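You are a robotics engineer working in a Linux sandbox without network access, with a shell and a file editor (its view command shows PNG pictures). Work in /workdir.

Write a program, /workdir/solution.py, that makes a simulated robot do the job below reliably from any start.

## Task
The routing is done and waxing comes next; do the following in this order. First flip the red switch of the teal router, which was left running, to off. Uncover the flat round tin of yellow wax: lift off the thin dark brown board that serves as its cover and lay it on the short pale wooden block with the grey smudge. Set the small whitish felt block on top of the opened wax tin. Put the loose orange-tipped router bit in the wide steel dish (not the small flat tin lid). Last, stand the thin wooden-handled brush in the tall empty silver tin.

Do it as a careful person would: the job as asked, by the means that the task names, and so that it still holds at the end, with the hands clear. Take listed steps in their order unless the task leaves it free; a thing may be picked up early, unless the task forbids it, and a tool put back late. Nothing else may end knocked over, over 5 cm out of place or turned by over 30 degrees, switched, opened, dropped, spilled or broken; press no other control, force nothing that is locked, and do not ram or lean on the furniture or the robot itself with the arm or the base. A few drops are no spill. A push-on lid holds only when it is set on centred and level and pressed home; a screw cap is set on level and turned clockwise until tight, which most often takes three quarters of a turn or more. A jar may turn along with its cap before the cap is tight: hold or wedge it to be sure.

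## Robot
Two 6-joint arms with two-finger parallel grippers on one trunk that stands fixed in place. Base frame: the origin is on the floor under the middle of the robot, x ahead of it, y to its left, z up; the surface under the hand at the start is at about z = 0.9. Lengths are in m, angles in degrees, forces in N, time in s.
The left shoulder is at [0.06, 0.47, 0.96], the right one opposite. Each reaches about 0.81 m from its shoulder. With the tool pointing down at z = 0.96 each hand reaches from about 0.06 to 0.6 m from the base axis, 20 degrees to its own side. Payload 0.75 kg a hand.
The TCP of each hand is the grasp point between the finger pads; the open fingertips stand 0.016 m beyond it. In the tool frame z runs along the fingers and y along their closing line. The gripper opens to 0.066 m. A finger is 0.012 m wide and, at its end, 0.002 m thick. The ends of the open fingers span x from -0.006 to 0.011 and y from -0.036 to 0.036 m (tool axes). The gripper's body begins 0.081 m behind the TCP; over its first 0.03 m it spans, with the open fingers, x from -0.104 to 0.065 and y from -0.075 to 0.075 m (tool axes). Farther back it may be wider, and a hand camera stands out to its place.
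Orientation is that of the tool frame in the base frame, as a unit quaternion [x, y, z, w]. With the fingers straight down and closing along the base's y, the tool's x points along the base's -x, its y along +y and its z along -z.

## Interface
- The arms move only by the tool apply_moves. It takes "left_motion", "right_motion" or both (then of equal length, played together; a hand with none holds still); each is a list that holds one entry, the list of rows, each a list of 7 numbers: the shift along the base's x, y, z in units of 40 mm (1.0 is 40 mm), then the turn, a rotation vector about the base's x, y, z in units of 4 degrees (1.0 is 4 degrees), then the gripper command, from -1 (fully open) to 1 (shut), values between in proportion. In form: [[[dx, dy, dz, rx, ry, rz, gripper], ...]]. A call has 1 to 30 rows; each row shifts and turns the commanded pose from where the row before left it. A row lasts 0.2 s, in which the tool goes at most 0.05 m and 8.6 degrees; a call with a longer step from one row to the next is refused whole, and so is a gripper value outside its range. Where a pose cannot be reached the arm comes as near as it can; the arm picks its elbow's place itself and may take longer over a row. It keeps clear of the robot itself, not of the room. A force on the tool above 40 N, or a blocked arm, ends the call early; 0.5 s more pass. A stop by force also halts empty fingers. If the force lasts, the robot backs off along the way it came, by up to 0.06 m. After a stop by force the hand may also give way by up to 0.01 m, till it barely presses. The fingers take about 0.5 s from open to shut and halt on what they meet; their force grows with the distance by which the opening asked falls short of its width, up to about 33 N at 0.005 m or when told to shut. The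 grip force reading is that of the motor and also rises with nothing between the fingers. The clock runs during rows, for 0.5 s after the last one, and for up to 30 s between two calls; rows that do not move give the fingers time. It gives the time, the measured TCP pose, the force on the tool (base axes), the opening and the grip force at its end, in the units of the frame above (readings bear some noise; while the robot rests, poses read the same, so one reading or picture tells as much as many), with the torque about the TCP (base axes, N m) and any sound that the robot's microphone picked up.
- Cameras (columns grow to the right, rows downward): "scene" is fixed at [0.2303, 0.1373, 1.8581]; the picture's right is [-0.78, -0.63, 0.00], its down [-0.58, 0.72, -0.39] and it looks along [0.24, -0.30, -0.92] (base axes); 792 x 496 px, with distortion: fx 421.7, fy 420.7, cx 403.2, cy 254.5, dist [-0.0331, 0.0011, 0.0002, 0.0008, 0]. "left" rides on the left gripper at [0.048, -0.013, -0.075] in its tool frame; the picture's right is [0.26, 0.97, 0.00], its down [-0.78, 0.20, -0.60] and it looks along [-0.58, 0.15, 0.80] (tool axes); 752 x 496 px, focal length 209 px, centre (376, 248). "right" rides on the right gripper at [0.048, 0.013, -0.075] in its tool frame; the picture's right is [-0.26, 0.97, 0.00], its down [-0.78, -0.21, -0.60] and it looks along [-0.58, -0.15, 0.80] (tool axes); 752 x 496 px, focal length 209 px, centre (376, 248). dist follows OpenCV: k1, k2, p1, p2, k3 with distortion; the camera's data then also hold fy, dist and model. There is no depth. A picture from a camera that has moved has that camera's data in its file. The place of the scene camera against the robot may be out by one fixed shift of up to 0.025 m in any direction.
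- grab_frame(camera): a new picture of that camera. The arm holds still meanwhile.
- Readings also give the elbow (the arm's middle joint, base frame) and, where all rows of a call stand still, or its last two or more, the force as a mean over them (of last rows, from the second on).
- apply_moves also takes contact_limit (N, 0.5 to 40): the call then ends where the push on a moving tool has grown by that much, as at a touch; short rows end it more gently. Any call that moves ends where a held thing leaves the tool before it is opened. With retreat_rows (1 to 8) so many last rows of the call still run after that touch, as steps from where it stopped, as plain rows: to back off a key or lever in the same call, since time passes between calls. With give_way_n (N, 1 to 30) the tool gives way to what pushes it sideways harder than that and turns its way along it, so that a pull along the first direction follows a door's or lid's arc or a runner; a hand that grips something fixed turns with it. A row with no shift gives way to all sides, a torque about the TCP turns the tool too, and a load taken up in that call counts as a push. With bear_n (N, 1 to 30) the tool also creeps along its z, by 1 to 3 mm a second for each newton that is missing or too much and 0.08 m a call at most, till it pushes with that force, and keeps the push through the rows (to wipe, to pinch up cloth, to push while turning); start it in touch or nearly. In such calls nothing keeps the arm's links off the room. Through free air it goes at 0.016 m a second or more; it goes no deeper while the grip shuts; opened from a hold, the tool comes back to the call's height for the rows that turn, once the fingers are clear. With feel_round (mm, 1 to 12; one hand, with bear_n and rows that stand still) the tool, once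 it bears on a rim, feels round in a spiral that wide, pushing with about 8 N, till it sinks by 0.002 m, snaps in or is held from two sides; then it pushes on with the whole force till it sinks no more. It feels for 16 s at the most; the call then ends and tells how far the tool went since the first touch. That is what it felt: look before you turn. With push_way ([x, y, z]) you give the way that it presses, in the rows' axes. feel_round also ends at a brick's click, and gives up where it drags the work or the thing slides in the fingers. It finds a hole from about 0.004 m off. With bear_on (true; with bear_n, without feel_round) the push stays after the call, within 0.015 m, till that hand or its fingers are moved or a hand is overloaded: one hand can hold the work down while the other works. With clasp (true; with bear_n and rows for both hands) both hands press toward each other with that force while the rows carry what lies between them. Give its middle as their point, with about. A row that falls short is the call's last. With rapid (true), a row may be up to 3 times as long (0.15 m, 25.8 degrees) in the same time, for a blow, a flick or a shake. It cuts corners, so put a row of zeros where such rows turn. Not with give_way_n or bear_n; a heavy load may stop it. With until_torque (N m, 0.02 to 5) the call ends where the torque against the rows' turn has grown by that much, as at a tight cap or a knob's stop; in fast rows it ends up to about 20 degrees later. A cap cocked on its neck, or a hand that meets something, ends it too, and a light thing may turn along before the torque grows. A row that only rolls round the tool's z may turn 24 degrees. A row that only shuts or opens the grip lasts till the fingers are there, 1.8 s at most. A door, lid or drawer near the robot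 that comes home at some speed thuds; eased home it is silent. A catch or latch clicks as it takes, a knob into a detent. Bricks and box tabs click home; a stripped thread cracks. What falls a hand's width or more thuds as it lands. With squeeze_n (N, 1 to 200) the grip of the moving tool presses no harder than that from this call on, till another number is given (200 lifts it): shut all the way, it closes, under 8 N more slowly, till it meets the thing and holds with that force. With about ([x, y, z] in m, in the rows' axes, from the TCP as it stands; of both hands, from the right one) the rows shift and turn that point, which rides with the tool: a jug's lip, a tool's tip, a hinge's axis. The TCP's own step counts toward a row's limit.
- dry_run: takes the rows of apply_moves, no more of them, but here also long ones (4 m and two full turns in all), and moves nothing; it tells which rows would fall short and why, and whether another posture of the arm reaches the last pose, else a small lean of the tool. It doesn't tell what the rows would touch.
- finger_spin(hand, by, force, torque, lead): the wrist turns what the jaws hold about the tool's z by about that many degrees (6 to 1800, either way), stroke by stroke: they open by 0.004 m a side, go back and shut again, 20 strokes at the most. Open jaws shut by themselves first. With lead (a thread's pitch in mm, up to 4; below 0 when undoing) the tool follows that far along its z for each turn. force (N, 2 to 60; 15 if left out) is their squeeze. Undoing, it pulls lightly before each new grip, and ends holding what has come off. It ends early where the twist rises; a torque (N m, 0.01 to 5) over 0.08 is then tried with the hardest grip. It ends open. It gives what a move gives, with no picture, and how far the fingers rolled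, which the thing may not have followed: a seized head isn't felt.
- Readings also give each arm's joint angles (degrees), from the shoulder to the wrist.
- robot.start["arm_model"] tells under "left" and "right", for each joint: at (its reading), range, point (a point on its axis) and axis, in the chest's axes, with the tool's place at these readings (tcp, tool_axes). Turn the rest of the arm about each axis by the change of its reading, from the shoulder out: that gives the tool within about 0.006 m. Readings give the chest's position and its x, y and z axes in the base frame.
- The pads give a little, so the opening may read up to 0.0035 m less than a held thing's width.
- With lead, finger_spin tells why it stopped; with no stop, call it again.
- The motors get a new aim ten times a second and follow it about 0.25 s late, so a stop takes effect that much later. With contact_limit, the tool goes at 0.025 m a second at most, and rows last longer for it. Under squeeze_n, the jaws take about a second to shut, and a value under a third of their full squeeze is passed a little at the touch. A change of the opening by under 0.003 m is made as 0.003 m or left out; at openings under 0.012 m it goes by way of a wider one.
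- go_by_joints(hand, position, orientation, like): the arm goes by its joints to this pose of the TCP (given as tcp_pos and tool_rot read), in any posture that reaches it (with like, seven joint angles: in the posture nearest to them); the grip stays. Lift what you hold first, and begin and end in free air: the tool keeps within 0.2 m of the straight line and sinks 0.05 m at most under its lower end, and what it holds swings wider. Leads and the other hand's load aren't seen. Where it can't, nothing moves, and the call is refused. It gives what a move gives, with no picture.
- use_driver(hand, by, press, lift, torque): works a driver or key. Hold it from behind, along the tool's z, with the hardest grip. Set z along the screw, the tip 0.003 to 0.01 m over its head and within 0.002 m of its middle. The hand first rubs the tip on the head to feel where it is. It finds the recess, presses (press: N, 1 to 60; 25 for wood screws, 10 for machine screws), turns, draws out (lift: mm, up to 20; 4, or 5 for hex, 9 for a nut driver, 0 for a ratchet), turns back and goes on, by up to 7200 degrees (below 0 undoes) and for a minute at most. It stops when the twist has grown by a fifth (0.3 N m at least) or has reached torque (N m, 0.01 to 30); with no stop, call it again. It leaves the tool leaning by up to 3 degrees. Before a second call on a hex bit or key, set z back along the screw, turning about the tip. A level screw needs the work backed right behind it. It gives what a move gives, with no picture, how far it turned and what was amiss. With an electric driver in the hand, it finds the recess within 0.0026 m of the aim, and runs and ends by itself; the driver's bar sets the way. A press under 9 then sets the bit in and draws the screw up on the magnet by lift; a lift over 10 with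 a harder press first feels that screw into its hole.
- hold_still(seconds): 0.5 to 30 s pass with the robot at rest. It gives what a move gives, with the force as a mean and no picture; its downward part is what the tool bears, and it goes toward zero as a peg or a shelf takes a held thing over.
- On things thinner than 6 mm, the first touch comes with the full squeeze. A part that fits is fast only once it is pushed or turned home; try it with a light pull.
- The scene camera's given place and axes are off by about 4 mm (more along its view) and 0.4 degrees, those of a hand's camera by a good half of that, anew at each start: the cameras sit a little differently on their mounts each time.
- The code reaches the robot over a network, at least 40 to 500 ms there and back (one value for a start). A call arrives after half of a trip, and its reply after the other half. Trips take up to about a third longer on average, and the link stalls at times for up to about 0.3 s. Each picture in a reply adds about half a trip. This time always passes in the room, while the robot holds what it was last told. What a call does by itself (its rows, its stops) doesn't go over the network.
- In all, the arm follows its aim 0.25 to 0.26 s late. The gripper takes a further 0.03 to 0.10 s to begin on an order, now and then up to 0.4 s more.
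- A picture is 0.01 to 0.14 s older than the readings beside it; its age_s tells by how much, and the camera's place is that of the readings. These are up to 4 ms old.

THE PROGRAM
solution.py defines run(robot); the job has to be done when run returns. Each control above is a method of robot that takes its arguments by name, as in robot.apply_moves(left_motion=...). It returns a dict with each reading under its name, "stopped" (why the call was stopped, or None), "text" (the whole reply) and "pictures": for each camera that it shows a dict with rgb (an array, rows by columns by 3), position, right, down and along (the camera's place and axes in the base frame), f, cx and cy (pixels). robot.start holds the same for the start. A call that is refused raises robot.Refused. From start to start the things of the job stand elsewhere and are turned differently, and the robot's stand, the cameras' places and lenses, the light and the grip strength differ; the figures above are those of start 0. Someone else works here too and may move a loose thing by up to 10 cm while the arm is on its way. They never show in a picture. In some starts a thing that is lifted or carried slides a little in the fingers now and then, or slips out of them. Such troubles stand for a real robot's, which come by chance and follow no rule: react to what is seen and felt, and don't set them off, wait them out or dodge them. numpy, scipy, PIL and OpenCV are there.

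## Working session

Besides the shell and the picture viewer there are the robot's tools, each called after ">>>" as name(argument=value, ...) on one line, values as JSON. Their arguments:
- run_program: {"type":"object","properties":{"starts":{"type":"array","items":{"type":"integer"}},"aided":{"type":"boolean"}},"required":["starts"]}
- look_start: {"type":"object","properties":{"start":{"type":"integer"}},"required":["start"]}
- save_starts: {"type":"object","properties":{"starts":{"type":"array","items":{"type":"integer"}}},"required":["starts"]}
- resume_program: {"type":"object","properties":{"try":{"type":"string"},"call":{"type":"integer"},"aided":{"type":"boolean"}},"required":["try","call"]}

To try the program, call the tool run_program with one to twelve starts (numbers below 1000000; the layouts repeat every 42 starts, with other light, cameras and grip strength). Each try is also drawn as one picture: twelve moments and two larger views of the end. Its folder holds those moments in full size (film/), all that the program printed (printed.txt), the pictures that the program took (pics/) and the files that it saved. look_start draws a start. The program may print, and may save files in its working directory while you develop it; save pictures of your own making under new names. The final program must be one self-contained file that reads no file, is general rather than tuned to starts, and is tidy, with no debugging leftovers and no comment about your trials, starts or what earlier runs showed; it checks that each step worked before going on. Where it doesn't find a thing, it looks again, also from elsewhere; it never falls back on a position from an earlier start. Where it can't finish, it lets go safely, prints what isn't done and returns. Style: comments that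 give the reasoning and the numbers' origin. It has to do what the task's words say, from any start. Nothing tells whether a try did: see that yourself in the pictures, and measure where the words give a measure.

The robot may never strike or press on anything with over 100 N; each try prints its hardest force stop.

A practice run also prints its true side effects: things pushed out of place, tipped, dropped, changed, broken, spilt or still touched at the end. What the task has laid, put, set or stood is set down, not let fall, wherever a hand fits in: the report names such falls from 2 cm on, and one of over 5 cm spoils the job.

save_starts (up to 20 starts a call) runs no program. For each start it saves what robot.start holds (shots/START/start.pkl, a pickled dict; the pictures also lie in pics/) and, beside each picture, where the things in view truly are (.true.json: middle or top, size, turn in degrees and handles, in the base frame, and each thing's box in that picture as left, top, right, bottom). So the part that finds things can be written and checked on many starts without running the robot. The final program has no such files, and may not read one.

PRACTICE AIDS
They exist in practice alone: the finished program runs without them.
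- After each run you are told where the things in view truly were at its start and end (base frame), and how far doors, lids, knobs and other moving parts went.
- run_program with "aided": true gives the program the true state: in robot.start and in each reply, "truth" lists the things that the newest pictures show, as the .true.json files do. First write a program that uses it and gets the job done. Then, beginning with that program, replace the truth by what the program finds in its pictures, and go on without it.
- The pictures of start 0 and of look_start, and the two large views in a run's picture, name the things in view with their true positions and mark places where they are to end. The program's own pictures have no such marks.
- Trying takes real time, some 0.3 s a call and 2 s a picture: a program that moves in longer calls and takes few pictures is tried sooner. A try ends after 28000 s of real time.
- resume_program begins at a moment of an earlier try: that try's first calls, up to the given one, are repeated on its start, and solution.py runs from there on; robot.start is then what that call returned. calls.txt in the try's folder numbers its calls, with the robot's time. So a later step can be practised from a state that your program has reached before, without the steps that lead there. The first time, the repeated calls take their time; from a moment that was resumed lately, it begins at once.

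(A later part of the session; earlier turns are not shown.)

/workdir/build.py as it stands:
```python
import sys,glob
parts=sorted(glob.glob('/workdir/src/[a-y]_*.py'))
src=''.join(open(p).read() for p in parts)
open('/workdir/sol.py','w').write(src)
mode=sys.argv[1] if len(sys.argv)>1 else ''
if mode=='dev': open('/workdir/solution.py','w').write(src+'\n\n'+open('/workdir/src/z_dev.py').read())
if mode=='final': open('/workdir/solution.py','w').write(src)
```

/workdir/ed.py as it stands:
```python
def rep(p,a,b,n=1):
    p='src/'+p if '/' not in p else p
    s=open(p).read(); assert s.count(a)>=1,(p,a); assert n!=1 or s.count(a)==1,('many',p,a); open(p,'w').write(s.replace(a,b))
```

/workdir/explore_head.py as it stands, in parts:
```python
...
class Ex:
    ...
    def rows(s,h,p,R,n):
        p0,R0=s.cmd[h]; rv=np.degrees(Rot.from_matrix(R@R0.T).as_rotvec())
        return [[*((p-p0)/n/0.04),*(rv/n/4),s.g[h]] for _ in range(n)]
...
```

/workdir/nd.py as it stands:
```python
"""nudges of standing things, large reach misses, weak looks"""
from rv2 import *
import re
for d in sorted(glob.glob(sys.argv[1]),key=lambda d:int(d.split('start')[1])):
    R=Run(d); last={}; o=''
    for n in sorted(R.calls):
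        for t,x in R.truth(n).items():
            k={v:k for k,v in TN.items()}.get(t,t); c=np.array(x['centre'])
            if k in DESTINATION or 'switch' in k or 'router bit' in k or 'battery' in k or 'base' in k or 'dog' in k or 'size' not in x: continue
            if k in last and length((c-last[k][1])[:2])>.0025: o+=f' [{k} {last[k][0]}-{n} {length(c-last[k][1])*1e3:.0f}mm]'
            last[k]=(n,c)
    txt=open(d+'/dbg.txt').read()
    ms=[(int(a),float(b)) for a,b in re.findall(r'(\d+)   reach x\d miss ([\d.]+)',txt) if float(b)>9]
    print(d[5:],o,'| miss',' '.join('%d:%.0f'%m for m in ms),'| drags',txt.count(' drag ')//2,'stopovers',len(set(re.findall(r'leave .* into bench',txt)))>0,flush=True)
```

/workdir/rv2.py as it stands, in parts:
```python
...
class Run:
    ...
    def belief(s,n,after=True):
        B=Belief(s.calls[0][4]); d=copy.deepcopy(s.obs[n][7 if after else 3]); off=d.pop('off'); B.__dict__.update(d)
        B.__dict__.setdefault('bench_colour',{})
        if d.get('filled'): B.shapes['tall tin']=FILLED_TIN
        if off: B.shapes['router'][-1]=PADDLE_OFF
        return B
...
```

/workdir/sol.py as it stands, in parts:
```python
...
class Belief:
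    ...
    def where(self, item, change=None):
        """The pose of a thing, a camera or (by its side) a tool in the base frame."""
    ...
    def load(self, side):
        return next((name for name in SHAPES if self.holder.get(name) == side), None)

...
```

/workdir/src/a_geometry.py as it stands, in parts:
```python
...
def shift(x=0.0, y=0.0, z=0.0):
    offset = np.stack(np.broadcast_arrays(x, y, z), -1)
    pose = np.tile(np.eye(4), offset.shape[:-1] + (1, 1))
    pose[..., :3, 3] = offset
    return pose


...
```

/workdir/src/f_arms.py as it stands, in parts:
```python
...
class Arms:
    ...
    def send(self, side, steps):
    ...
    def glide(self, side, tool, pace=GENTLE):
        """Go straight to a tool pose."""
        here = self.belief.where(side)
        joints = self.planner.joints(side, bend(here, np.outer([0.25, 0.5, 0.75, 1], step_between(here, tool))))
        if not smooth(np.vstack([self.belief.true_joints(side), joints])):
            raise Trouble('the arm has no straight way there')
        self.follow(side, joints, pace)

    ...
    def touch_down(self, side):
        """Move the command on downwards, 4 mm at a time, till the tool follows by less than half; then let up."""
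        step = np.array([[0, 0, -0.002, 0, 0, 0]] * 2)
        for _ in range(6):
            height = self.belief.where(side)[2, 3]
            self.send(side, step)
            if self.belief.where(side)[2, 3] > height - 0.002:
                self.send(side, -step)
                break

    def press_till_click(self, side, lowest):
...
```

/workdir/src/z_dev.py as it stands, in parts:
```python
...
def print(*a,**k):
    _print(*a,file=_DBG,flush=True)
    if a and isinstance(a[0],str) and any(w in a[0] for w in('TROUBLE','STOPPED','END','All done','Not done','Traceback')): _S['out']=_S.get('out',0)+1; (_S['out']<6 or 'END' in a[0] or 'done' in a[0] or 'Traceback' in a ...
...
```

>>> run_program(starts=[252,253,254,255,256,257,258,259,260,261,262,263], aided=true)

```text
start 252: the program ran to its end; ended at 336 s after 148 calls; force stops 0; side effects: none; picture: runs/027_start252/film.png
truly, at the start (base frame, m): router switch middle [0.504, -0.05, 1.04], turned to 24.0 degrees (shut -24.0, open 24.0); walnut scrap middle [0.46, 0.14, 0.936], turned -90.0 degrees; maple offcut middle [0.661, 0.181, 0.91], turned -21.0 degrees; hard felt block middle [0.534, 0.04, 0.91], turned -141.0 degrees; open wax tin middle [0.46, 0.14, 0.915], turned -90.0 degrees; widest router bit middle [0.365, -0.176, 0.93], turned -23.0 degrees; steel parts dish middle [0.428, -0.304, 0.921], turned -176.0 degrees; glue brush middle [0.52, -0.188, 0.904], turned 176.0 degrees; brush tin middle [0.727, -0.248, 0.942], turned -32.0 degrees; glue-specked bar clamp trigger middle [0.379, 0.542, 0.917], turned to -0.0 degrees (shut 0.0, open 20.0); glue-specked bar clamp middle [0.366, 0.586, 0.917], turned -95.0 degrees; glue-specked bar clamp release lever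 middle [0.388, 0.579, 0.917], turned to -0.0 degrees (shut 0.0, open 10.0); blue-banded battery middle [0.55, -0.05, 1.099], turned -90.0 degrees; steel rule middle [0.46, 0.607, 0.921], turned -148.0 degrees; plunge router middle [0.55, -0.05, 1.005], turned -90.0 degrees; glue-specked bar clamp bar middle [0.5, 0.596, 0.917], slid to 0.1159 (shut 0.0, open 0.198)
truly, at the end (base frame, m): router switch middle [0.504, -0.05, 1.03], turned to -24.0 degrees (shut -24.0, open 24.0); walnut scrap middle [0.661, 0.18, 0.926], turned -35.0 degrees; maple offcut middle [0.661, 0.181, 0.91], turned -21.0 degrees; hard felt block middle [0.46, 0.14, 0.94], turned -175.0 degrees; open wax tin middle [0.46, 0.141, 0.915], turned -90.0 degrees; widest router bit middle [0.423, -0.314, 0.923], turned 17.0 degrees; steel parts dish middle [0.42, -0.306, 0.921], turned -173.0 degrees; glue brush middle [0.728, -0.247, 0.99], turned -143.0 degrees; brush tin middle [0.727, -0.248, 0.942], turned -32.0 degrees; glue-specked bar clamp middle [0.366, 0.586, 0.917], turned -95.0 degrees; glue-specked bar clamp release lever middle [0.388, 0.579, 0.917], turned to -0.0 degrees (shut 0.0, open 10.0); glue-specked bar clamp trigger middle [0.379, 0.542, 0.917], turned to -0.0 degrees (shut 0.0, open 20.0); steel rule middle [0.46, 0.607, 0.921], turned -148.0 degrees; glue-specked bar clamp bar middle [0.5, 0.596, 0.917], slid to 0.1159 (shut 0.0, open 0.198)
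truly, parts that move: router switch turns from -24 (shut) to 24 (open) degrees: 24 at the start, -24 to 24 on the way, -24 at the end; glue-specked bar clamp trigger turns from 0 (shut) to 20 (open) degrees: -0 at the start, -0 to -0 on the way, -0 at the end; glue-specked bar clamp release lever turns from 0 (shut) to 10 (open) degrees: -0 at the start, -0 to -0 on the way, -0 at the end; glue-specked bar clamp bar slides from 0 (shut) to 198 (open) mm: 115.9 at the start, 115.9 to 115.9 on the way, 115.9 at the end; router base slides from 0 (shut) to 14 (open) mm: -0 at the start, -0 to 0.4 on the way, -0 at the end; router bit turns from 0 (shut) to 360 (open) degrees: 162646 at the start, 162646 to 193550 on the way, 193550 at the end
All done.
END sim 325 real 524 cpu 64

start 253: the program ran to its end; ended at 307 s after 148 calls; force stops 0; side effects: none; picture: runs/027_start253/film.png
truly, at the start (base frame, m): router switch middle [0.504, 0.0, 1.04], turned to 24.0 degrees (shut -24.0, open 24.0); walnut scrap middle [0.46, 0.19, 0.936], turned -90.0 degrees; maple offcut middle [0.711, 0.305, 0.91], turned 150.0 degrees; hard felt block middle [0.435, 0.031, 0.91], turned -134.0 degrees; open wax tin middle [0.46, 0.19, 0.915], turned -90.0 degrees; widest router bit middle [0.469, -0.059, 0.93], turned -13.0 degrees; steel parts dish middle [0.382, -0.24, 0.921], turned -165.0 degrees; glue brush middle [0.326, 0.005, 0.904], turned -99.0 degrees; brush tin middle [0.634, -0.31, 0.942], turned 57.0 degrees; blue-banded battery middle [0.55, 0.0, 1.099], turned -90.0 degrees; plunge router middle [0.55, 0.0, 1.005], turned -90.0 degrees; router base middle [0.549, -0.001, 0.912], slid to -0.0 (shut 0.0, open 0.014)
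truly, at the end (base frame, m): router switch middle [0.504, -0.001, 1.03], turned to -24.0 degrees (shut -24.0, open 24.0); walnut scrap middle [0.712, 0.306, 0.926], turned -32.0 degrees; maple offcut middle [0.712, 0.309, 0.91], turned 149.0 degrees; hard felt block middle [0.455, 0.191, 0.94], turned -67.0 degrees; open wax tin middle [0.453, 0.191, 0.915], turned -91.0 degrees; widest router bit middle [0.389, -0.24, 0.923], turned 118.0 degrees; steel parts dish middle [0.382, -0.241, 0.921], turned -165.0 degrees; glue brush middle [0.617, -0.298, 0.98], turned 136.0 degrees; brush tin middle [0.634, -0.31, 0.942], turned 57.0 degrees; glue-specked bar clamp trigger middle [0.379, 0.592, 0.917], turned to -0.0 degrees (shut 0.0, open 20.0)
truly, parts that move: router switch turns from -24 (shut) to 24 (open) degrees: 24 at the start, -24 to 24 on the way, -24 at the end; router base slides from 0 (shut) to 14 (open) mm: -0 at the start, -0 to -0 on the way, -0 at the end; glue-specked bar clamp trigger turns from 0 (shut) to 20 (open) degrees: -0 at the start, -0 to -0 on the way, -0 at the end; glue-specked bar clamp release lever turns from 0 (shut) to 10 (open) degrees: -0 at the start, -0 to -0 on the way, -0 at the end; glue-specked bar clamp bar slides from 0 (shut) to 198 (open) mm: 115.9 at the start, 115.9 to 115.9 on the way, 115.9 at the end; router bit turns from 0 (shut) to 360 (open) degrees: 167202 at the start, 167202 to 191820 on the way, 191820 at the end
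 55 TROUBLE the felt has moved
All done.
END sim 298 real 486 cpu 55

start 254: the program ran to its end; ended at 261 s after 132 calls; force stops 0; side effects: none; picture: runs/027_start254/film.png
truly, at the start (base frame, m): router switch middle [0.504, -0.05, 1.04], turned to 24.0 degrees (shut -24.0, open 24.0); walnut scrap middle [0.46, 0.14, 0.936], turned -90.0 degrees; maple offcut middle [0.601, 0.227, 0.91], turned -45.0 degrees; hard felt block middle [0.558, 0.068, 0.91], turned 115.0 degrees; open wax tin middle [0.46, 0.14, 0.915], turned -90.0 degrees; widest router bit middle [0.369, -0.184, 0.93], turned 14.0 degrees; steel parts dish middle [0.441, -0.319, 0.921], turned 62.0 degrees; glue brush middle [0.38, -0.046, 0.904], turned -90.0 degrees; brush tin middle [0.725, -0.216, 0.942], turned 132.0 degrees; glue-specked bar clamp trigger middle [0.379, 0.542, 0.917], turned to -0.0 degrees (shut 0.0, open 20.0); glue-specked bar clamp middle [0.366, 0.586, 0.917], turned -95.0 degrees; glue-specked bar clamp release lever middle [0.388, 0.579, 0.917], turned to -0.0 degrees (shut 0.0, open 10.0); blue-banded battery middle [0.55, -0.05, 1.099], turned -90.0 degrees; steel rule middle [0.46, 0.607, 0.921], turned -148.0 degrees; plunge router middle [0.55, -0.05, 1.005], turned -90.0 degrees; glue-specked bar clamp bar middle [0.5, 0.596, 0.917], slid to 0.1159 (shut 0.0, open 0.198)
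truly, at the end (base frame, m): router switch middle [0.504, -0.05, 1.03], turned to -24.0 degrees (shut -24.0, open 24.0); walnut scrap middle [0.603, 0.229, 0.926], turned -44.0 degrees; maple offcut middle [0.601, 0.227, 0.91], turned -45.0 degrees; hard felt block middle [0.458, 0.14, 0.94], turned 133.0 degrees; open wax tin middle [0.46, 0.14, 0.915], turned -90.0 degrees; widest router bit middle [0.446, -0.317, 0.923], turned -90.0 degrees; steel parts dish middle [0.441, -0.319, 0.921], turned 62.0 degrees; glue brush middle [0.71, -0.23, 0.978], turned -137.0 degrees; brush tin middle [0.725, -0.216, 0.942], turned 132.0 degrees
truly, parts that move: router switch turns from -24 (shut) to 24 (open) degrees: 24 at the start, -24 to 24 on the way, -24 at the end; glue-specked bar clamp trigger turns from 0 (shut) to 20 (open) degrees: -0 at the start, -0 to -0 on the way, -0 at the end; glue-specked bar clamp release lever turns from 0 (shut) to 10 (open) degrees: -0 at the start, -0 to -0 on the way, -0 at the end; glue-specked bar clamp bar slides from 0 (shut) to 198 (open) mm: 115.9 at the start, 115.9 to 115.9 on the way, 115.9 at the end; router base slides from 0 (shut) to 14 (open) mm: -0 at the start, -0 to 1.2 on the way, -0 at the end; router bit turns from 0 (shut) to 360 (open) degrees: 159486 at the start, 159486 to 191155 on the way, 191155 at the end
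All done.
END sim 251 real 418 cpu 52

start 255: the program ran to its end; ended at 290 s after 146 calls; force stops 0; side effects: none; picture: runs/027_start255/film.png
truly, at the start (base frame, m): router switch middle [0.504, -0.05, 1.04], turned to 24.0 degrees (shut -24.0, open 24.0); walnut scrap middle [0.46, 0.14, 0.936], turned -90.0 degrees; maple offcut middle [0.605, 0.222, 0.91], turned 75.0 degrees; hard felt block middle [0.466, -0.016, 0.91], turned 70.0 degrees; open wax tin middle [0.46, 0.14, 0.915], turned -90.0 degrees; widest router bit middle [0.423, -0.135, 0.93], turned -13.0 degrees; steel parts dish middle [0.44, -0.341, 0.921], turned -4.0 degrees; glue brush middle [0.336, -0.071, 0.904], turned 88.0 degrees; brush tin middle [0.631, -0.203, 0.942], turned -90.0 degrees; blue-banded battery middle [0.55, -0.05, 1.099], turned -90.0 degrees; plunge router middle [0.55, -0.05, 1.005], turned -90.0 degrees; router base middle [0.549, -0.051, 0.912], slid to -0.0 (shut 0.0, open 0.014)
truly, at the end (base frame, m): router switch middle [0.504, -0.05, 1.03], turned to -24.0 degrees (shut -24.0, open 24.0); walnut scrap middle [0.605, 0.221, 0.926], turned -45.0 degrees; maple offcut middle [0.605, 0.222, 0.91], turned 75.0 degrees; hard felt block middle [0.454, 0.139, 0.94], turned 115.0 degrees; open wax tin middle [0.453, 0.137, 0.915], turned -89.0 degrees; widest router bit middle [0.44, -0.35, 0.923], turned 178.0 degrees; steel parts dish middle [0.438, -0.341, 0.921], turned -3.0 degrees; glue brush middle [0.636, -0.183, 0.979], turned 76.0 degrees; brush tin middle [0.631, -0.203, 0.942], turned -90.0 degrees; glue-specked bar clamp middle [0.366, 0.586, 0.917], turned -95.0 degrees; glue-specked bar clamp release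 lever middle [0.388, 0.579, 0.917], turned to -0.0 degrees (shut 0.0, open 10.0); glue-specked bar clamp trigger middle [0.379, 0.542, 0.917], turned to -0.0 degrees (shut 0.0, open 20.0); steel rule middle [0.46, 0.607, 0.921], turned -148.0 degrees; glue-specked bar clamp bar middle [0.5, 0.596, 0.917], slid to 0.1159 (shut 0.0, open 0.198)
truly, parts that move: router switch turns from -24 (shut) to 24 (open) degrees: 24 at the start, -24 to 24 on the way, -24 at the end; router base slides from 0 (shut) to 14 (open) mm: -0 at the start, -0 to 1.6 on the way, -0 at the end; glue-specked bar clamp release lever turns from 0 (shut) to 10 (open) degrees: -0 at the start, -0 to -0 on the way, -0 at the end; glue-specked bar clamp trigger turns from 0 (shut) to 20 (open) degrees: -0 at the start, -0 to -0 on the way, -0 at the end; glue-specked bar clamp bar slides from 0 (shut) to 198 (open) mm: 115.9 at the start, 115.9 to 115.9 on the way, 115.9 at the end; router bit turns from 0 (shut) to 360 (open) degrees: 163943 at the start, 163943 to 195412 on the way, 195412 at the end
All done.
END sim 281 real 465 cpu 55

start 256: the program ran to its end; ended at 332 s after 147 calls; force stops 0; side effects: none; picture: runs/027_start256/film.png
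truly, at the start (base frame, m): router switch middle [0.554, 0.05, 1.04], turned to 24.0 degrees (shut -24.0, open 24.0); walnut scrap middle [0.51, 0.24, 0.936], turned -90.0 degrees; maple offcut middle [0.639, 0.21, 0.91], turned -100.0 degrees; hard felt block middle [0.515, 0.062, 0.91], turned 99.0 degrees; open wax tin middle [0.51, 0.24, 0.915], turned -90.0 degrees; widest router bit middle [0.422, -0.074, 0.93], turned 120.0 degrees; steel parts dish middle [0.46, -0.289, 0.921], turned 174.0 degrees; glue brush middle [0.432, 0.096, 0.904], turned -73.0 degrees; brush tin middle [0.681, -0.248, 0.942], turned 99.0 degrees; glue-specked bar clamp middle [0.416, 0.686, 0.917], turned -95.0 degrees; glue-specked bar clamp trigger middle [0.429, 0.642, 0.917], turned to -0.0 degrees (shut 0.0, open 20.0); glue-specked bar clamp release lever middle [0.438, 0.679, 0.917], turned to -0.0 degrees (shut 0.0, open 10.0); steel rule middle [0.51, 0.707, 0.921], turned -148.0 degrees; blue-banded battery middle [0.6, 0.05, 1.099], turned -90.0 degrees; glue-specked bar clamp bar middle [0.55, 0.696, 0.917], slid to 0.1159 (shut 0.0, open 0.198); plunge router middle [0.6, 0.05, 1.005], turned -90.0 degrees
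truly, at the end (base frame, m): router switch middle [0.554, 0.049, 1.03], turned to -24.0 degrees (shut -24.0, open 24.0); walnut scrap middle [0.639, 0.209, 0.926], turned -55.0 degrees; maple offcut middle [0.639, 0.21, 0.91], turned -100.0 degrees; hard felt block middle [0.509, 0.243, 0.94], turned 65.0 degrees; open wax tin middle [0.508, 0.241, 0.915], turned -89.0 degrees; widest router bit middle [0.468, -0.283, 0.923], turned -41.0 degrees; steel parts dish middle [0.463, -0.294, 0.921], turned 176.0 degrees; glue brush middle [0.665, -0.26, 0.981], turned -145.0 degrees; brush tin middle [0.681, -0.248, 0.942], turned 99.0 degrees
truly, parts that move: router switch turns from -24 (shut) to 24 (open) degrees: 24 at the start, -24 to 24 on the way, -24 at the end; glue-specked bar clamp trigger turns from 0 (shut) to 20 (open) degrees: -0 at the start, -0 to -0 on the way, -0 at the end; glue-specked bar clamp release lever turns from 0 (shut) to 10 (open) degrees: -0 at the start, -0 to -0 on the way, -0 at the end; glue-specked bar clamp bar slides from 0 (shut) to 198 (open) mm: 115.9 at the start, 115.9 to 115.9 on the way, 115.9 at the end; router base slides from 0 (shut) to 14 (open) mm: -0 at the start, -0 to 1.2 on the way, -0 at the end; router bit turns from 0 (shut) to 360 (open) degrees: 177978 at the start, 177978 to 210313 on the way, 210313 at the end
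   STOPPED 114 stopped in row 6 (right hand): the held thing left the tool; the commanded pose 
All done.
END sim 320 real 507 cpu 65

start 257: the program ran to its end; ended at 247 s after 133 calls; force stops 0; side effects: none; picture: runs/027_start257/film.png
truly, at the start (base frame, m): router switch middle [0.454, -0.05, 1.04], turned to 24.0 degrees (shut -24.0, open 24.0); walnut scrap middle [0.41, 0.14, 0.936], turned -90.0 degrees; maple offcut middle [0.531, 0.187, 0.91], turned -84.0 degrees; hard felt block middle [0.379, -0.012, 0.91], turned 2.0 degrees; open wax tin middle [0.41, 0.14, 0.915], turned -90.0 degrees; widest router bit middle [0.44, -0.245, 0.93], turned 171.0 degrees; steel parts dish middle [0.379, -0.364, 0.921], turned 95.0 degrees; glue brush middle [0.363, -0.096, 0.904], turned -152.0 degrees; brush tin middle [0.533, -0.226, 0.942], turned -55.0 degrees; blue-banded battery middle [0.5, -0.05, 1.099], turned -90.0 degrees; glue-specked bar clamp trigger middle [0.329, 0.542, 0.917], turned to -0.0 degrees (shut 0.0, open 20.0); glue-specked bar clamp release lever middle [0.338, 0.579, 0.917], turned to -0.0 degrees (shut 0.0, open 10.0); glue-specked bar clamp middle [0.316, 0.586, 0.917], turned -95.0 degrees; plunge router middle [0.5, -0.05, 1.005], turned -90.0 degrees; steel rule middle [0.41, 0.607, 0.921], turned -148.0 degrees; glue-specked bar clamp bar middle [0.45, 0.596, 0.917], slid to 0.1159 (shut 0.0, open 0.198)
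truly, at the end (base frame, m): router switch middle [0.454, -0.05, 1.03], turned to -24.0 degrees (shut -24.0, open 24.0); walnut scrap middle [0.53, 0.185, 0.926], turned -83.0 degrees; maple offcut middle [0.531, 0.187, 0.91], turned -84.0 degrees; hard felt block middle [0.419, 0.14, 0.94], turned -64.0 degrees; open wax tin middle [0.419, 0.138, 0.915], turned -90.0 degrees; widest router bit middle [0.381, -0.372, 0.923], turned 162.0 degrees; steel parts dish middle [0.383, -0.365, 0.921], turned 93.0 degrees; glue brush middle [0.535, -0.226, 0.99], turned -174.0 degrees; brush tin middle [0.533, -0.226, 0.942], turned -55.0 degrees; glue-specked bar clamp middle [0.316, 0.586, 0.917], turned -95.0 degrees; glue-specked bar clamp release lever middle [0.338, 0.579, 0.917], turned to -0.0 degrees (shut 0.0, open 10.0); glue-specked bar clamp trigger middle [0.329, 0.542, 0.917], turned to -0.0 degrees (shut 0.0, open 20.0); steel rule middle [0.41, 0.607, 0.921], turned -148.0 degrees; glue-specked bar clamp bar middle [0.45, 0.596, 0.917], slid to 0.1159 (shut 0.0, open 0.198); wax tin lid middle [0.559, -0.525, 0.904], turned -90.0 degrees
truly, parts that move: router switch turns from -24 (shut) to 24 (open) degrees: 24 at the start, -24 to 24 on the way, -24 at the end; glue-specked bar clamp trigger turns from 0 (shut) to 20 (open) degrees: -0 at the start, -0 to -0 on the way, -0 at the end; glue-specked bar clamp release lever turns from 0 (shut) to 10 (open) degrees: -0 at the start, -0 to -0 on the way, -0 at the end; glue-specked bar clamp bar slides from 0 (shut) to 198 (open) mm: 115.9 at the start, 115.9 to 115.9 on the way, 115.9 at the end; router bit turns from 0 (shut) to 360 (open) degrees: 30938.2 at the start, 30938.2 to 176122 on the way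, 176122 at the end; router base slides from 0 (shut) to 14 (open) mm: -0 at the start, -0 to -0 on the way, -0 at the end
All done.
END sim 236 real 426 cpu 54

start 258: the program ran to its end; ended at 278 s after 128 calls; force stops 0; side effects: none; picture: runs/027_start258/film.png
truly, at the start (base frame, m): router switch middle [0.504, 0.0, 1.04], turned to 24.0 degrees (shut -24.0, open 24.0); walnut scrap middle [0.46, 0.19, 0.936], turned -90.0 degrees; maple offcut middle [0.58, 0.212, 0.91], turned -113.0 degrees; hard felt block middle [0.425, 0.007, 0.91], turned 4.0 degrees; open wax tin middle [0.46, 0.19, 0.915], turned -90.0 degrees; widest router bit middle [0.495, -0.127, 0.93], turned -43.0 degrees; steel parts dish middle [0.438, -0.357, 0.921], turned 152.0 degrees; glue brush middle [0.354, -0.094, 0.904], turned -143.0 degrees; brush tin middle [0.602, -0.326, 0.942], turned 120.0 degrees; glue-specked bar clamp trigger middle [0.379, 0.592, 0.917], turned to -0.0 degrees (shut 0.0, open 20.0); glue-specked bar clamp middle [0.366, 0.636, 0.917], turned -95.0 degrees; glue-specked bar clamp release lever middle [0.388, 0.629, 0.917], turned to -0.0 degrees (shut 0.0, open 10.0); blue-banded battery middle [0.55, 0.0, 1.099], turned -90.0 degrees; steel rule middle [0.46, 0.657, 0.921], turned -148.0 degrees; plunge router middle [0.55, 0.0, 1.005], turned -90.0 degrees; glue-specked bar clamp bar middle [0.5, 0.646, 0.917], slid to 0.1159 (shut 0.0, open 0.198)
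truly, at the end (base frame, m): router switch middle [0.504, 0.0, 1.03], turned to -24.0 degrees (shut -24.0, open 24.0); walnut scrap middle [0.575, 0.211, 0.926], turned -68.0 degrees; maple offcut middle [0.575, 0.21, 0.91], turned -113.0 degrees; hard felt block middle [0.463, 0.187, 0.94], turned -59.0 degrees; open wax tin middle [0.463, 0.187, 0.915], turned -90.0 degrees; widest router bit middle [0.436, -0.365, 0.923], turned 0.0 degrees; steel parts dish middle [0.437, -0.357, 0.921], turned 153.0 degrees; glue brush middle [0.601, -0.325, 0.99], turned -102.0 degrees; brush tin middle [0.602, -0.326, 0.942], turned 120.0 degrees; glue-specked bar clamp middle [0.366, 0.636, 0.917], turned -95.0 degrees; glue-specked bar clamp trigger middle [0.379, 0.592, 0.917], turned to -0.0 degrees (shut 0.0, open 20.0); glue-specked bar clamp release lever middle [0.388, 0.629, 0.917], turned to -0.0 degrees (shut 0.0, open 10.0); steel rule middle [0.46, 0.657, 0.921], turned -148.0 degrees; glue-specked bar clamp bar middle [0.5, 0.646, 0.917], slid to 0.1159 (shut 0.0, open 0.198)
truly, parts that move: router switch turns from -24 (shut) to 24 (open) degrees: 24 at the start, -24 to 24 on the way, -24 at the end; glue-specked bar clamp trigger turns from 0 (shut) to 20 (open) degrees: -0 at the start, -0 to -0 on the way, -0 at the end; glue-specked bar clamp release lever turns from 0 (shut) to 10 (open) degrees: -0 at the start, -0 to -0 on the way, -0 at the end; glue-specked bar clamp bar slides from 0 (shut) to 198 (open) mm: 115.9 at the start, 115.9 to 115.9 on the way, 115.9 at the end; router base slides from 0 (shut) to 14 (open) mm: -0 at the start, -0 to -0 on the way, -0 at the end; router bit turns from 0 (shut) to 360 (open) degrees: 178178 at the start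, 178178 to 212375 on the way, 212375 at the end
All done.
END sim 268 real 440 cpu 47

start 259: the program ran to its end; ended at 296 s after 131 calls; force stops 0; side effects: none; picture: runs/027_start259/film.png
truly, at the start (base frame, m): router switch middle [0.504, -0.05, 1.04], turned to 24.0 degrees (shut -24.0, open 24.0); walnut scrap middle [0.46, 0.14, 0.936], turned -90.0 degrees; maple offcut middle [0.586, 0.276, 0.91], turned 176.0 degrees; hard felt block middle [0.449, -0.047, 0.91], turned -176.0 degrees; open wax tin middle [0.46, 0.14, 0.915], turned -90.0 degrees; widest router bit middle [0.398, -0.198, 0.93], turned 146.0 degrees; steel parts dish middle [0.46, -0.333, 0.921], turned 108.0 degrees; glue brush middle [0.32, -0.129, 0.904], turned 91.0 degrees; brush tin middle [0.623, -0.335, 0.942], turned 122.0 degrees; glue-specked bar clamp trigger middle [0.379, 0.542, 0.917], turned to -0.0 degrees (shut 0.0, open 20.0); glue-specked bar clamp middle [0.366, 0.586, 0.917], turned -95.0 degrees; glue-specked bar clamp release lever middle [0.388, 0.579, 0.917], turned to -0.0 degrees (shut 0.0, open 10.0); blue-banded battery middle [0.55, -0.05, 1.099], turned -90.0 degrees; steel rule middle [0.46, 0.607, 0.921], turned -148.0 degrees; glue-specked bar clamp bar middle [0.5, 0.596, 0.917], slid to 0.1159 (shut 0.0, open 0.198); plunge router middle [0.55, -0.05, 1.005], turned -90.0 degrees
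truly, at the end (base frame, m): router switch middle [0.504, -0.05, 1.03], turned to -24.0 degrees (shut -24.0, open 24.0); walnut scrap middle [0.587, 0.277, 0.926], turned -5.0 degrees; maple offcut middle [0.586, 0.276, 0.91], turned 176.0 degrees; hard felt block middle [0.457, 0.141, 0.94], turned 170.0 degrees; open wax tin middle [0.46, 0.14, 0.915], turned -90.0 degrees; widest router bit middle [0.459, -0.339, 0.923], turned -163.0 degrees; steel parts dish middle [0.453, -0.334, 0.921], turned 112.0 degrees; glue brush middle [0.624, -0.333, 0.99], turned -120.0 degrees; brush tin middle [0.623, -0.335, 0.942], turned 122.0 degrees
truly, parts that move: router switch turns from -24 (shut) to 24 (open) degrees: 24 at the start, -24 to 24 on the way, -24 at the end; glue-specked bar clamp trigger turns from 0 (shut) to 20 (open) degrees: -0 at the start, -0 to -0 on the way, -0 at the end; glue-specked bar clamp release lever turns from 0 (shut) to 10 (open) degrees: -0 at the start, -0 to -0 on the way, -0 at the end; glue-specked bar clamp bar slides from 0 (shut) to 198 (open) mm: 115.9 at the start, 115.9 to 115.9 on the way, 115.9 at the end; router base slides from 0 (shut) to 14 (open) mm: -0 at the start, -0 to 0.3 on the way, -0 at the end; router bit turns from 0 (shut) to 360 (open) degrees: 169830 at the start, 169830 to 210778 on the way, 210778 at the end
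All done.
END sim 283 real 462 cpu 54

start 260: the program ran to its end; ended at 282 s after 134 calls; force stops 0; side effects: none; picture: runs/027_start260/film.png
truly, at the start (base frame, m): router switch middle [0.454, -0.05, 1.04], turned to 24.0 degrees (shut -24.0, open 24.0); walnut scrap middle [0.41, 0.14, 0.936], turned -90.0 degrees; maple offcut middle [0.573, 0.219, 0.91], turned 164.0 degrees; hard felt block middle [0.306, 0.099, 0.91], turned 33.0 degrees; open wax tin middle [0.41, 0.14, 0.915], turned -90.0 degrees; widest router bit middle [0.412, -0.065, 0.93], turned -99.0 degrees; steel parts dish middle [0.422, -0.359, 0.921], turned 158.0 degrees; glue brush middle [0.321, -0.13, 0.904], turned 86.0 degrees; brush tin middle [0.639, -0.232, 0.942], turned 43.0 degrees; glue-specked bar clamp trigger middle [0.329, 0.542, 0.917], turned to -0.0 degrees (shut 0.0, open 20.0); blue-banded battery middle [0.5, -0.05, 1.099], turned -90.0 degrees; glue-specked bar clamp release lever middle [0.338, 0.579, 0.917], turned to -0.0 degrees (shut 0.0, open 10.0); glue-specked bar clamp middle [0.316, 0.586, 0.917], turned -95.0 degrees; steel rule middle [0.41, 0.607, 0.921], turned -148.0 degrees; plunge router middle [0.5, -0.05, 1.005], turned -90.0 degrees; glue-specked bar clamp bar middle [0.45, 0.596, 0.917], slid to 0.1159 (shut 0.0, open 0.198)
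truly, at the end (base frame, m): router switch middle [0.454, -0.05, 1.03], turned to -24.0 degrees (shut -24.0, open 24.0); walnut scrap middle [0.574, 0.217, 0.926], turned -16.0 degrees; maple offcut middle [0.573, 0.219, 0.91], turned 164.0 degrees; hard felt block middle [0.403, 0.139, 0.94], turned -70.0 degrees; open wax tin middle [0.403, 0.138, 0.915], turned -89.0 degrees; widest router bit middle [0.423, -0.363, 0.923], turned -1.0 degrees; steel parts dish middle [0.421, -0.359, 0.921], turned 158.0 degrees; glue brush middle [0.639, -0.231, 0.99], turned 64.0 degrees; brush tin middle [0.639, -0.232, 0.942], turned 43.0 degrees; glue-specked bar clamp middle [0.316, 0.586, 0.917], turned -95.0 degrees; glue-specked bar clamp release lever middle [0.338, 0.579, 0.917], turned to -0.0 degrees (shut 0.0, open 10.0); glue-specked bar clamp trigger middle [0.329, 0.542, 0.917], turned to -0.0 degrees (shut 0.0, open 20.0); steel rule middle [0.41, 0.607, 0.921], turned -148.0 degrees; glue-specked bar clamp bar middle [0.45, 0.596, 0.917], slid to 0.1159 (shut 0.0, open 0.198); wax tin lid middle [0.559, -0.525, 0.904], turned -90.0 degrees
truly, parts that move: router switch turns from -24 (shut) to 24 (open) degrees: 24 at the start, -24 to 24 on the way, -24 at the end; glue-specked bar clamp trigger turns from 0 (shut) to 20 (open) degrees: -0 at the start, -0 to -0 on the way, -0 at the end; glue-specked bar clamp release lever turns from 0 (shut) to 10 (open) degrees: -0 at the start, -0 to -0 on the way, -0 at the end; glue-specked bar clamp bar slides from 0 (shut) to 198 (open) mm: 115.9 at the start, 115.9 to 115.9 on the way, 115.9 at the end; router bit turns from 0 (shut) to 360 (open) degrees: 95262.1 at the start, 95262.1 to 191089 on the way,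 191089 at the end; router base slides from 0 (shut) to 14 (open) mm: -0 at the start, -0 to -0 on the way, -0 at the end
All done.
END sim 271 real 459 cpu 53

start 261: the program ran to its end; ended at 341 s after 139 calls; force stops 0; side effects: none; picture: runs/027_start261/film.png
truly, at the start (base frame, m): router switch middle [0.504, 0.0, 1.04], turned to 24.0 degrees (shut -24.0, open 24.0); walnut scrap middle [0.46, 0.19, 0.936], turned -90.0 degrees; maple offcut middle [0.641, 0.285, 0.91], turned -48.0 degrees; hard felt block middle [0.394, 0.079, 0.91], turned 16.0 degrees; open wax tin middle [0.46, 0.19, 0.915], turned -90.0 degrees; widest router bit middle [0.465, -0.008, 0.93], turned -36.0 degrees; steel parts dish middle [0.428, -0.352, 0.921], turned -7.0 degrees; glue brush middle [0.387, -0.082, 0.904], turned -70.0 degrees; brush tin middle [0.649, -0.212, 0.942], turned -4.0 degrees; blue-banded battery middle [0.55, 0.0, 1.099], turned -90.0 degrees; plunge router middle [0.55, 0.0, 1.005], turned -90.0 degrees; router base middle [0.549, -0.001, 0.912], slid to -0.0 (shut 0.0, open 0.014)
truly, at the end (base frame, m): router switch middle [0.504, 0.0, 1.03], turned to -24.0 degrees (shut -24.0, open 24.0); walnut scrap middle [0.642, 0.284, 0.926], turned -48.0 degrees; maple offcut middle [0.641, 0.285, 0.91], turned -48.0 degrees; hard felt block middle [0.46, 0.193, 0.94], turned -5.0 degrees; open wax tin middle [0.46, 0.196, 0.915], turned -95.0 degrees; widest router bit middle [0.433, -0.357, 0.923], turned -4.0 degrees; steel parts dish middle [0.431, -0.352, 0.921], turned -8.0 degrees; glue brush middle [0.659, -0.194, 0.978], turned 59.0 degrees; brush tin middle [0.649, -0.212, 0.942], turned -4.0 degrees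; glue-specked bar clamp middle [0.366, 0.636, 0.917], turned -95.0 degrees; glue-specked bar clamp trigger middle [0.379, 0.592, 0.917], turned to -0.0 degrees (shut 0.0, open 20.0); glue-specked bar clamp release lever middle [0.388, 0.629, 0.917], turned to -0.0 degrees (shut 0.0, open 10.0); steel rule middle [0.46, 0.657, 0.921], turned -148.0 degrees; glue-specked bar clamp bar middle [0.5, 0.646, 0.917], slid to 0.1159 (shut 0.0, open 0.198)
truly, parts that move: router switch turns from -24 (shut) to 24 (open) degrees: 24 at the start, -24 to 24 on the way, -24 at the end; router base slides from 0 (shut) to 14 (open) mm: -0 at the start, -0 to -0 on the way, -0 at the end; glue-specked bar clamp trigger turns from 0 (shut) to 20 (open) degrees: -0 at the start, -0 to -0 on the way, -0 at the end; glue-specked bar clamp release lever turns from 0 (shut) to 10 (open) degrees: -0 at the start, -0 to -0 on the way, -0 at the end; glue-specked bar clamp bar slides from 0 (shut) to 198 (open) mm: 115.9 at the start, 115.9 to 115.9 on the way, 115.9 at the end; router bit turns from 0 (shut) to 360 (open) degrees: 177280 at the start, 177280 to 218029 on the way, 218029 at the end
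All done.
END sim 328 real 503 cpu 59

start 262: the program ran to its end; ended at 286 s after 139 calls; force stops 0; side effects: none; picture: runs/027_start262/film.png
truly, at the start (base frame, m): router switch middle [0.454, 0.0, 1.04], turned to 24.0 degrees (shut -24.0, open 24.0); walnut scrap middle [0.41, 0.19, 0.936], turned -90.0 degrees; maple offcut middle [0.541, 0.13, 0.91], turned 96.0 degrees; hard felt block middle [0.281, 0.013, 0.91], turned -100.0 degrees; open wax tin middle [0.41, 0.19, 0.915], turned -90.0 degrees; widest router bit middle [0.34, -0.078, 0.93], turned -67.0 degrees; steel parts dish middle [0.518, -0.284, 0.921], turned 9.0 degrees; glue brush middle [0.276, -0.128, 0.904], turned 79.0 degrees; brush tin middle [0.696, -0.202, 0.942], turned 112.0 degrees; blue-banded battery middle [0.5, 0.0, 1.099], turned -90.0 degrees; glue-specked bar clamp trigger middle [0.329, 0.592, 0.917], turned to -0.0 degrees (shut 0.0, open 20.0); glue-specked bar clamp release lever middle [0.338, 0.629, 0.917], turned to -0.0 degrees (shut 0.0, open 10.0); glue-specked bar clamp middle [0.316, 0.636, 0.917], turned -95.0 degrees; plunge router middle [0.5, 0.0, 1.005], turned -90.0 degrees; steel rule middle [0.41, 0.657, 0.921], turned -148.0 degrees; glue-specked bar clamp bar middle [0.45, 0.646, 0.917], slid to 0.1159 (shut 0.0, open 0.198)
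truly, at the end (base frame, m): router switch middle [0.454, 0.0, 1.03], turned to -24.0 degrees (shut -24.0, open 24.0); walnut scrap middle [0.541, 0.129, 0.926], turned -85.0 degrees; maple offcut middle [0.541, 0.13, 0.91], turned 95.0 degrees; hard felt block middle [0.408, 0.19, 0.94], turned -71.0 degrees; open wax tin middle [0.41, 0.19, 0.915], turned -90.0 degrees; widest router bit middle [0.525, -0.284, 0.923], turned 89.0 degrees; steel parts dish middle [0.518, -0.284, 0.921], turned 9.0 degrees; glue brush middle [0.676, -0.199, 0.979], turned 172.0 degrees; brush tin middle [0.696, -0.202, 0.942], turned 112.0 degrees; glue-specked bar clamp middle [0.316, 0.636, 0.917], turned -95.0 degrees; glue-specked bar clamp trigger middle [0.329, 0.592, 0.917], turned to -0.0 degrees (shut 0.0, open 20.0); glue-specked bar clamp release lever middle [0.338, 0.629, 0.917], turned to -0.0 degrees (shut 0.0, open 10.0); steel rule middle [0.41, 0.657, 0.921], turned -148.0 degrees; glue-specked bar clamp bar middle [0.45, 0.646, 0.917], slid to 0.1159 (shut 0.0, open 0.198); wax tin lid middle [0.559, -0.475, 0.904], turned -90.0 degrees
truly, parts that move: router switch turns from -24 (shut) to 24 (open) degrees: 24 at the start, -24 to 24 on the way, -24 at the end; glue-specked bar clamp trigger turns from 0 (shut) to 20 (open) degrees: -0 at the start, -0 to -0 on the way, -0 at the end; glue-specked bar clamp release lever turns from 0 (shut) to 10 (open) degrees: -0 at the start, -0 to -0 on the way, -0 at the end; glue-specked bar clamp bar slides from 0 (shut) to 198 (open) mm: 115.9 at the start, 115.9 to 115.9 on the way, 115.9 at the end; router bit turns from 0 (shut) to 360 (open) degrees: 93067 at the start, 93067 to 189758 on the way, 189758 at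 the end; router base slides from 0 (shut) to 14 (open) mm: -0 at the start, -0 to -0 on the way, -0 at the end
All done.
END sim 286 real 468 cpu 58

start 263: the program ran to its end; ended at 307 s after 139 calls; force stops 0; side effects: none; picture: runs/027_start263/film.png
truly, at the start (base frame, m): router switch middle [0.504, 0.0, 1.04], turned to 24.0 degrees (shut -24.0, open 24.0); walnut scrap middle [0.46, 0.19, 0.936], turned -90.0 degrees; maple offcut middle [0.698, 0.238, 0.91], turned 44.0 degrees; hard felt block middle [0.465, 0.032, 0.91], turned 174.0 degrees; open wax tin middle [0.46, 0.19, 0.915], turned -90.0 degrees; widest router bit middle [0.475, -0.106, 0.93], turned 22.0 degrees; steel parts dish middle [0.36, -0.307, 0.921], turned 174.0 degrees; glue brush middle [0.369, -0.048, 0.904], turned -18.0 degrees; brush tin middle [0.573, -0.312, 0.942], turned -5.0 degrees; glue-specked bar clamp trigger middle [0.379, 0.592, 0.917], turned to -0.0 degrees (shut 0.0, open 20.0); glue-specked bar clamp middle [0.366, 0.636, 0.917], turned -95.0 degrees; glue-specked bar clamp release lever middle [0.388, 0.629, 0.917], turned to -0.0 degrees (shut 0.0, open 10.0); blue-banded battery middle [0.55, 0.0, 1.099], turned -90.0 degrees; plunge router middle [0.55, 0.0, 1.005], turned -90.0 degrees; steel rule middle [0.46, 0.657, 0.921], turned -148.0 degrees; glue-specked bar clamp bar middle [0.5, 0.646, 0.917], slid to 0.1159 (shut 0.0, open 0.198)
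truly, at the end (base frame, m): router switch middle [0.504, 0.0, 1.03], turned to -24.0 degrees (shut -24.0, open 24.0); walnut scrap middle [0.699, 0.24, 0.926], turned -1.0 degrees; maple offcut middle [0.698, 0.238, 0.91], turned 44.0 degrees; hard felt block middle [0.461, 0.187, 0.94], turned 172.0 degrees; open wax tin middle [0.46, 0.189, 0.915], turned -90.0 degrees; widest router bit middle [0.366, -0.299, 0.923], turned 104.0 degrees; steel parts dish middle [0.357, -0.299, 0.921], turned 171.0 degrees; glue brush middle [0.587, -0.327, 0.979], turned -47.0 degrees; brush tin middle [0.573, -0.312, 0.942], turned -5.0 degrees
truly, parts that move: router switch turns from -24 (shut) to 24 (open) degrees: 24 at the start, -24 to 24 on the way, -24 at the end; glue-specked bar clamp trigger turns from 0 (shut) to 20 (open) degrees: -0 at the start, -0 to -0 on the way, -0 at the end; glue-specked bar clamp release lever turns from 0 (shut) to 10 (open) degrees: -0 at the start, -0 to -0 on the way, -0 at the end; glue-specked bar clamp bar slides from 0 (shut) to 198 (open) mm: 115.9 at the start, 115.9 to 115.9 on the way, 115.9 at the end; router base slides from 0 (shut) to 14 (open) mm: -0 at the start, -0 to 1.2 on the way, -0 at the end; router bit turns from 0 (shut) to 360 (open) degrees: 164276 at the start, 164276 to 204725 on the way, 204725 at the end
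All done.
END sim 294 real 476 cpu 54
```

```bash
cd /workdir && cat > td.py <<'E'
import sys,glob,pickle,numpy as np
for d in sorted(glob.glob(sys.argv[1])):
    L=pickle.load(open(d+'/log.pkl','rb')); calls={e[1]:e for e in L if e[0]=='call'}; obs=[e for e in L if e[0]=='obs']
    for a,b in zip(obs,obs[1:]):
        side=a[7]['holder'].get('bit')
        if not side or 'bit' in b[3]['holder'] or 'bit' in b[3]['missing']: continue
        tr=[{x['name']:x for x in calls[o[1]][4].get('truth',[])}.get('steel parts dish',{}).get('centre') for o in(a,b)]
        print(d[5:],'dish moved',np.round((np.array(tr[1])-tr[0])*1e3)[:2] if all(tr) else '?')
        m=a[1]
        while side+'_tcp_pos' not in calls[m][4]: m-=1
        prev=np.array(calls[m][4][side+'_tcp_pos']); o=''
        for n in range(a[1]+1,b[1]):
            e=calls[n]; rows=np.array(list(e[3].values())[0][0]); p=np.array(e[4][side+'_tcp_pos'])
            if rows[:,2].sum()*40<20 and rows[-1,6]>-.9: o+=' | %.0f>%.1f h%.1f F%.0f%s'%(rows[:,2].sum()*40,(p-prev)[2]*1e3,np.hypot(*(p-prev)[:2])*1e3,e[4][side+'_contact_force'][2],'o'*(rows[-1,6]<.9))
            prev=p
        print('  ',o)
E
python3 td.py 'runs/027_*'
```

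```text
027_start252 dish moved [-8. -2.]Traceback (most recent call last):
  File "/workdir/td.py", line 14, in <module>
    if rows[:,2].sum()*40<20 and rows[-1,6]>-.9: o+=' | %.0f>%.1f h%.1f F%.0f%s'%(rows[:,2].sum()*40,(p-prev)[2]*1e3,np.hypot(*(p-prev)[:2])*1e3,e[4][side+'_contact_force'][2],'o'*(rows[-1,6]<.9))
                                                                                                                                                                                ~~~^^~~~~~~~~~~~~~~
TypeError: can't multiply sequence by non-int of type 'numpy.bool'
```

```bash
cd /workdir && sed -i "s/'o'\*(rows\[-1,6\]<.9)/'o'*int(rows[-1,6]<.9)/" td.py && python3 td.py 'runs/027_*'; python3 nd.py 'runs/027_*' | tail -30
```

```text
027_start252 dish moved [-8. -2.]
    | -14>-12.7 h1.1 F8 | -4>-3.9 h0.4 F8 | -4>-2.4 h0.2 F13 | -4>-0.2 h0.4 F20 | 4>0.0 h0.1 F10 | 0>0.0 h1.2 F10o
027_start253 dish moved [ 0. -1.]
    | -12>-11.4 h0.9 F8 | -4>-3.3 h0.3 F8 | -4>-3.0 h0.4 F12 | -4>-0.1 h0.9 F15 | 4>-0.1 h0.1 F6 | 0>0.3 h2.6 F8o
027_start254 dish moved [0. 0.]
    | -14>-11.1 h1.2 F7 | -4>-2.8 h0.8 F10 | -4>-1.9 h1.2 F10 | 4>-0.9 h0.7 F2 | 0>-0.5 h1.4 F2o
027_start255 dish moved [-2.  0.]
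    | -15>-13.3 h1.1 F9 | -4>-4.3 h0.4 F8 | -4>-0.9 h0.3 F17 | 4>0.1 h0.1 F10 | 0>0.3 h1.4 F9o
027_start256 dish moved [ 3. -5.]
    | -21>-16.0 h2.8 F6 | -4>-3.4 h0.8 F8 | -4>-1.4 h0.2 F12 | 4>-0.1 h0.1 F2 | 0>0.4 h2.6 F1o
027_start257 dish moved [ 4. -1.]
    | -15>-13.8 h0.9 F8 | -4>-3.4 h0.7 F9 | -4>-1.9 h0.4 F15 | 4>-0.1 h0.0 F12 | 0>0.3 h1.3 F9o
027_start258 dish moved [-1.  0.]
    | -15>-16.2 h0.4 F7 | -4>-2.0 h0.4 F9 | 4>0.0 h0.0 F3 | 0>0.3 h0.5 F1o
027_start259 dish moved [-7. -1.]
    | -14>-11.6 h2.5 F7 | -4>-3.2 h0.7 F8 | -4>-1.6 h0.3 F12 | 4>-0.1 h0.0 F8 | 0>0.3 h1.4 F8o
027_start260 dish moved [-1.  0.]
    | -12>-11.8 h1.0 F5 | -4>-2.8 h0.7 F7 | -4>-3.8 h0.1 F7 | -4>-1.5 h0.4 F14 | 4>0.0 h0.0 F8 | 0>0.3 h1.0 F4o
027_start261 dish moved [3. 0.]
    | -14>-12.0 h0.1 F8 | -4>-4.0 h0.0 F8 | -4>-4.1 h0.5 F7 | -4>-1.1 h0.2 F18 | 4>0.1 h0.2 F8 | 0>0.9 h1.5 F4o
027_start262 dish moved [0. 0.]
    | -14>-14.2 h1.1 F7 | -4>-4.1 h1.0 F7 | -4>-2.5 h0.2 F8 | -4>-3.3 h0.3 F8 | -4>-3.7 h0.1 F8 | -4>-1.3 h1.1 F11 | 4>0.0 h0.1 F6 | 0>0.7 h0.8 F3o
027_start263 dish moved [-3.  8.]
    | -14>-14.0 h0.5 F8 | -4>-2.9 h0.6 F8 | -4>-3.8 h0.8 F8 | -4>-1.7 h1.1 F14 | 4>0.0 h0.1 F1 | 0>0.2 h1.0 F1o
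027_start252  [dish 115-116 8mm] | miss  | drags 1 stopovers False
027_start253  [thin maple shelf 36-37 11mm] [thin maple shelf 37-38 11mm] [block 46-47 4mm] [thin maple shelf 47-48 11mm] [wax tin 80-81 3mm] [wax tin 81-82 4mm] | miss  | drags 0 stopovers False
027_start254  | miss  | drags 0 stopovers False
027_start255  [wax tin 83-84 8mm] | miss  | drags 1 stopovers False
027_start256  [dish 96-97 6mm] | miss  | drags 0 stopovers False
027_start257  [wax tin 33-34 8mm] [dish 100-101 4mm] | miss  | drags 0 stopovers False
027_start258  [wax tin 32-33 6mm] [block 43-44 5mm] | miss  | drags 0 stopovers False
027_start259  [dish 96-97 7mm] | miss  | drags 0 stopovers False
027_start260  [wax tin 71-72 8mm] | miss  | drags 0 stopovers False
027_start261  [wax tin 74-75 6mm] [dish 106-107 3mm] | miss  | drags 0 stopovers False
027_start262  | miss  | drags 0 stopovers False
027_start263  [dish 104-105 9mm] | miss  | drags 0 stopovers False
```

```bash
cd /workdir && cat > /tmp/e.py <<'E'
import sys; sys.path.insert(0,'/workdir')
from ed import rep
rep('f_arms.py','''        """Move the command on downwards, 4 mm at a time, till the tool follows by less than half; then let up."""
''','''        """Move the command on downwards, 4 mm at a time, till the tool follows by less than half."""
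''')
rep('f_arms.py','''                self.send(side, -step)
                break
''','''                break
        # Fingertips that still bear on the surface would drag it along as they open, so they are just lifted clear.
        self.send(side, -step)
        self.glide(side, shift(z=0.0015) @ self.belief.where(side))
''')
E
python3 /tmp/e.py && python3 build.py dev && sed -n '/def touch_down/,/def press_till/p' src/f_arms.py; sed -i 's/rows\[:,2\].sum()\*40<20/rows[:,2].sum()*40<35/' td.py
```

```text
    def touch_down(self, side):
        """Move the command on downwards, 4 mm at a time, till the tool follows by less than half."""
        step = np.array([[0, 0, -0.002, 0, 0, 0]] * 2)
        for _ in range(6):
            height = self.belief.where(side)[2, 3]
            self.send(side, step)
            if self.belief.where(side)[2, 3] > height - 0.002:
                break
        # Fingertips that still bear on the surface would drag it along as they open, so they are just lifted clear.
        self.send(side, -step)
        self.glide(side, shift(z=0.0015) @ self.belief.where(side))

    def press_till_click(self, side, lowest):
```

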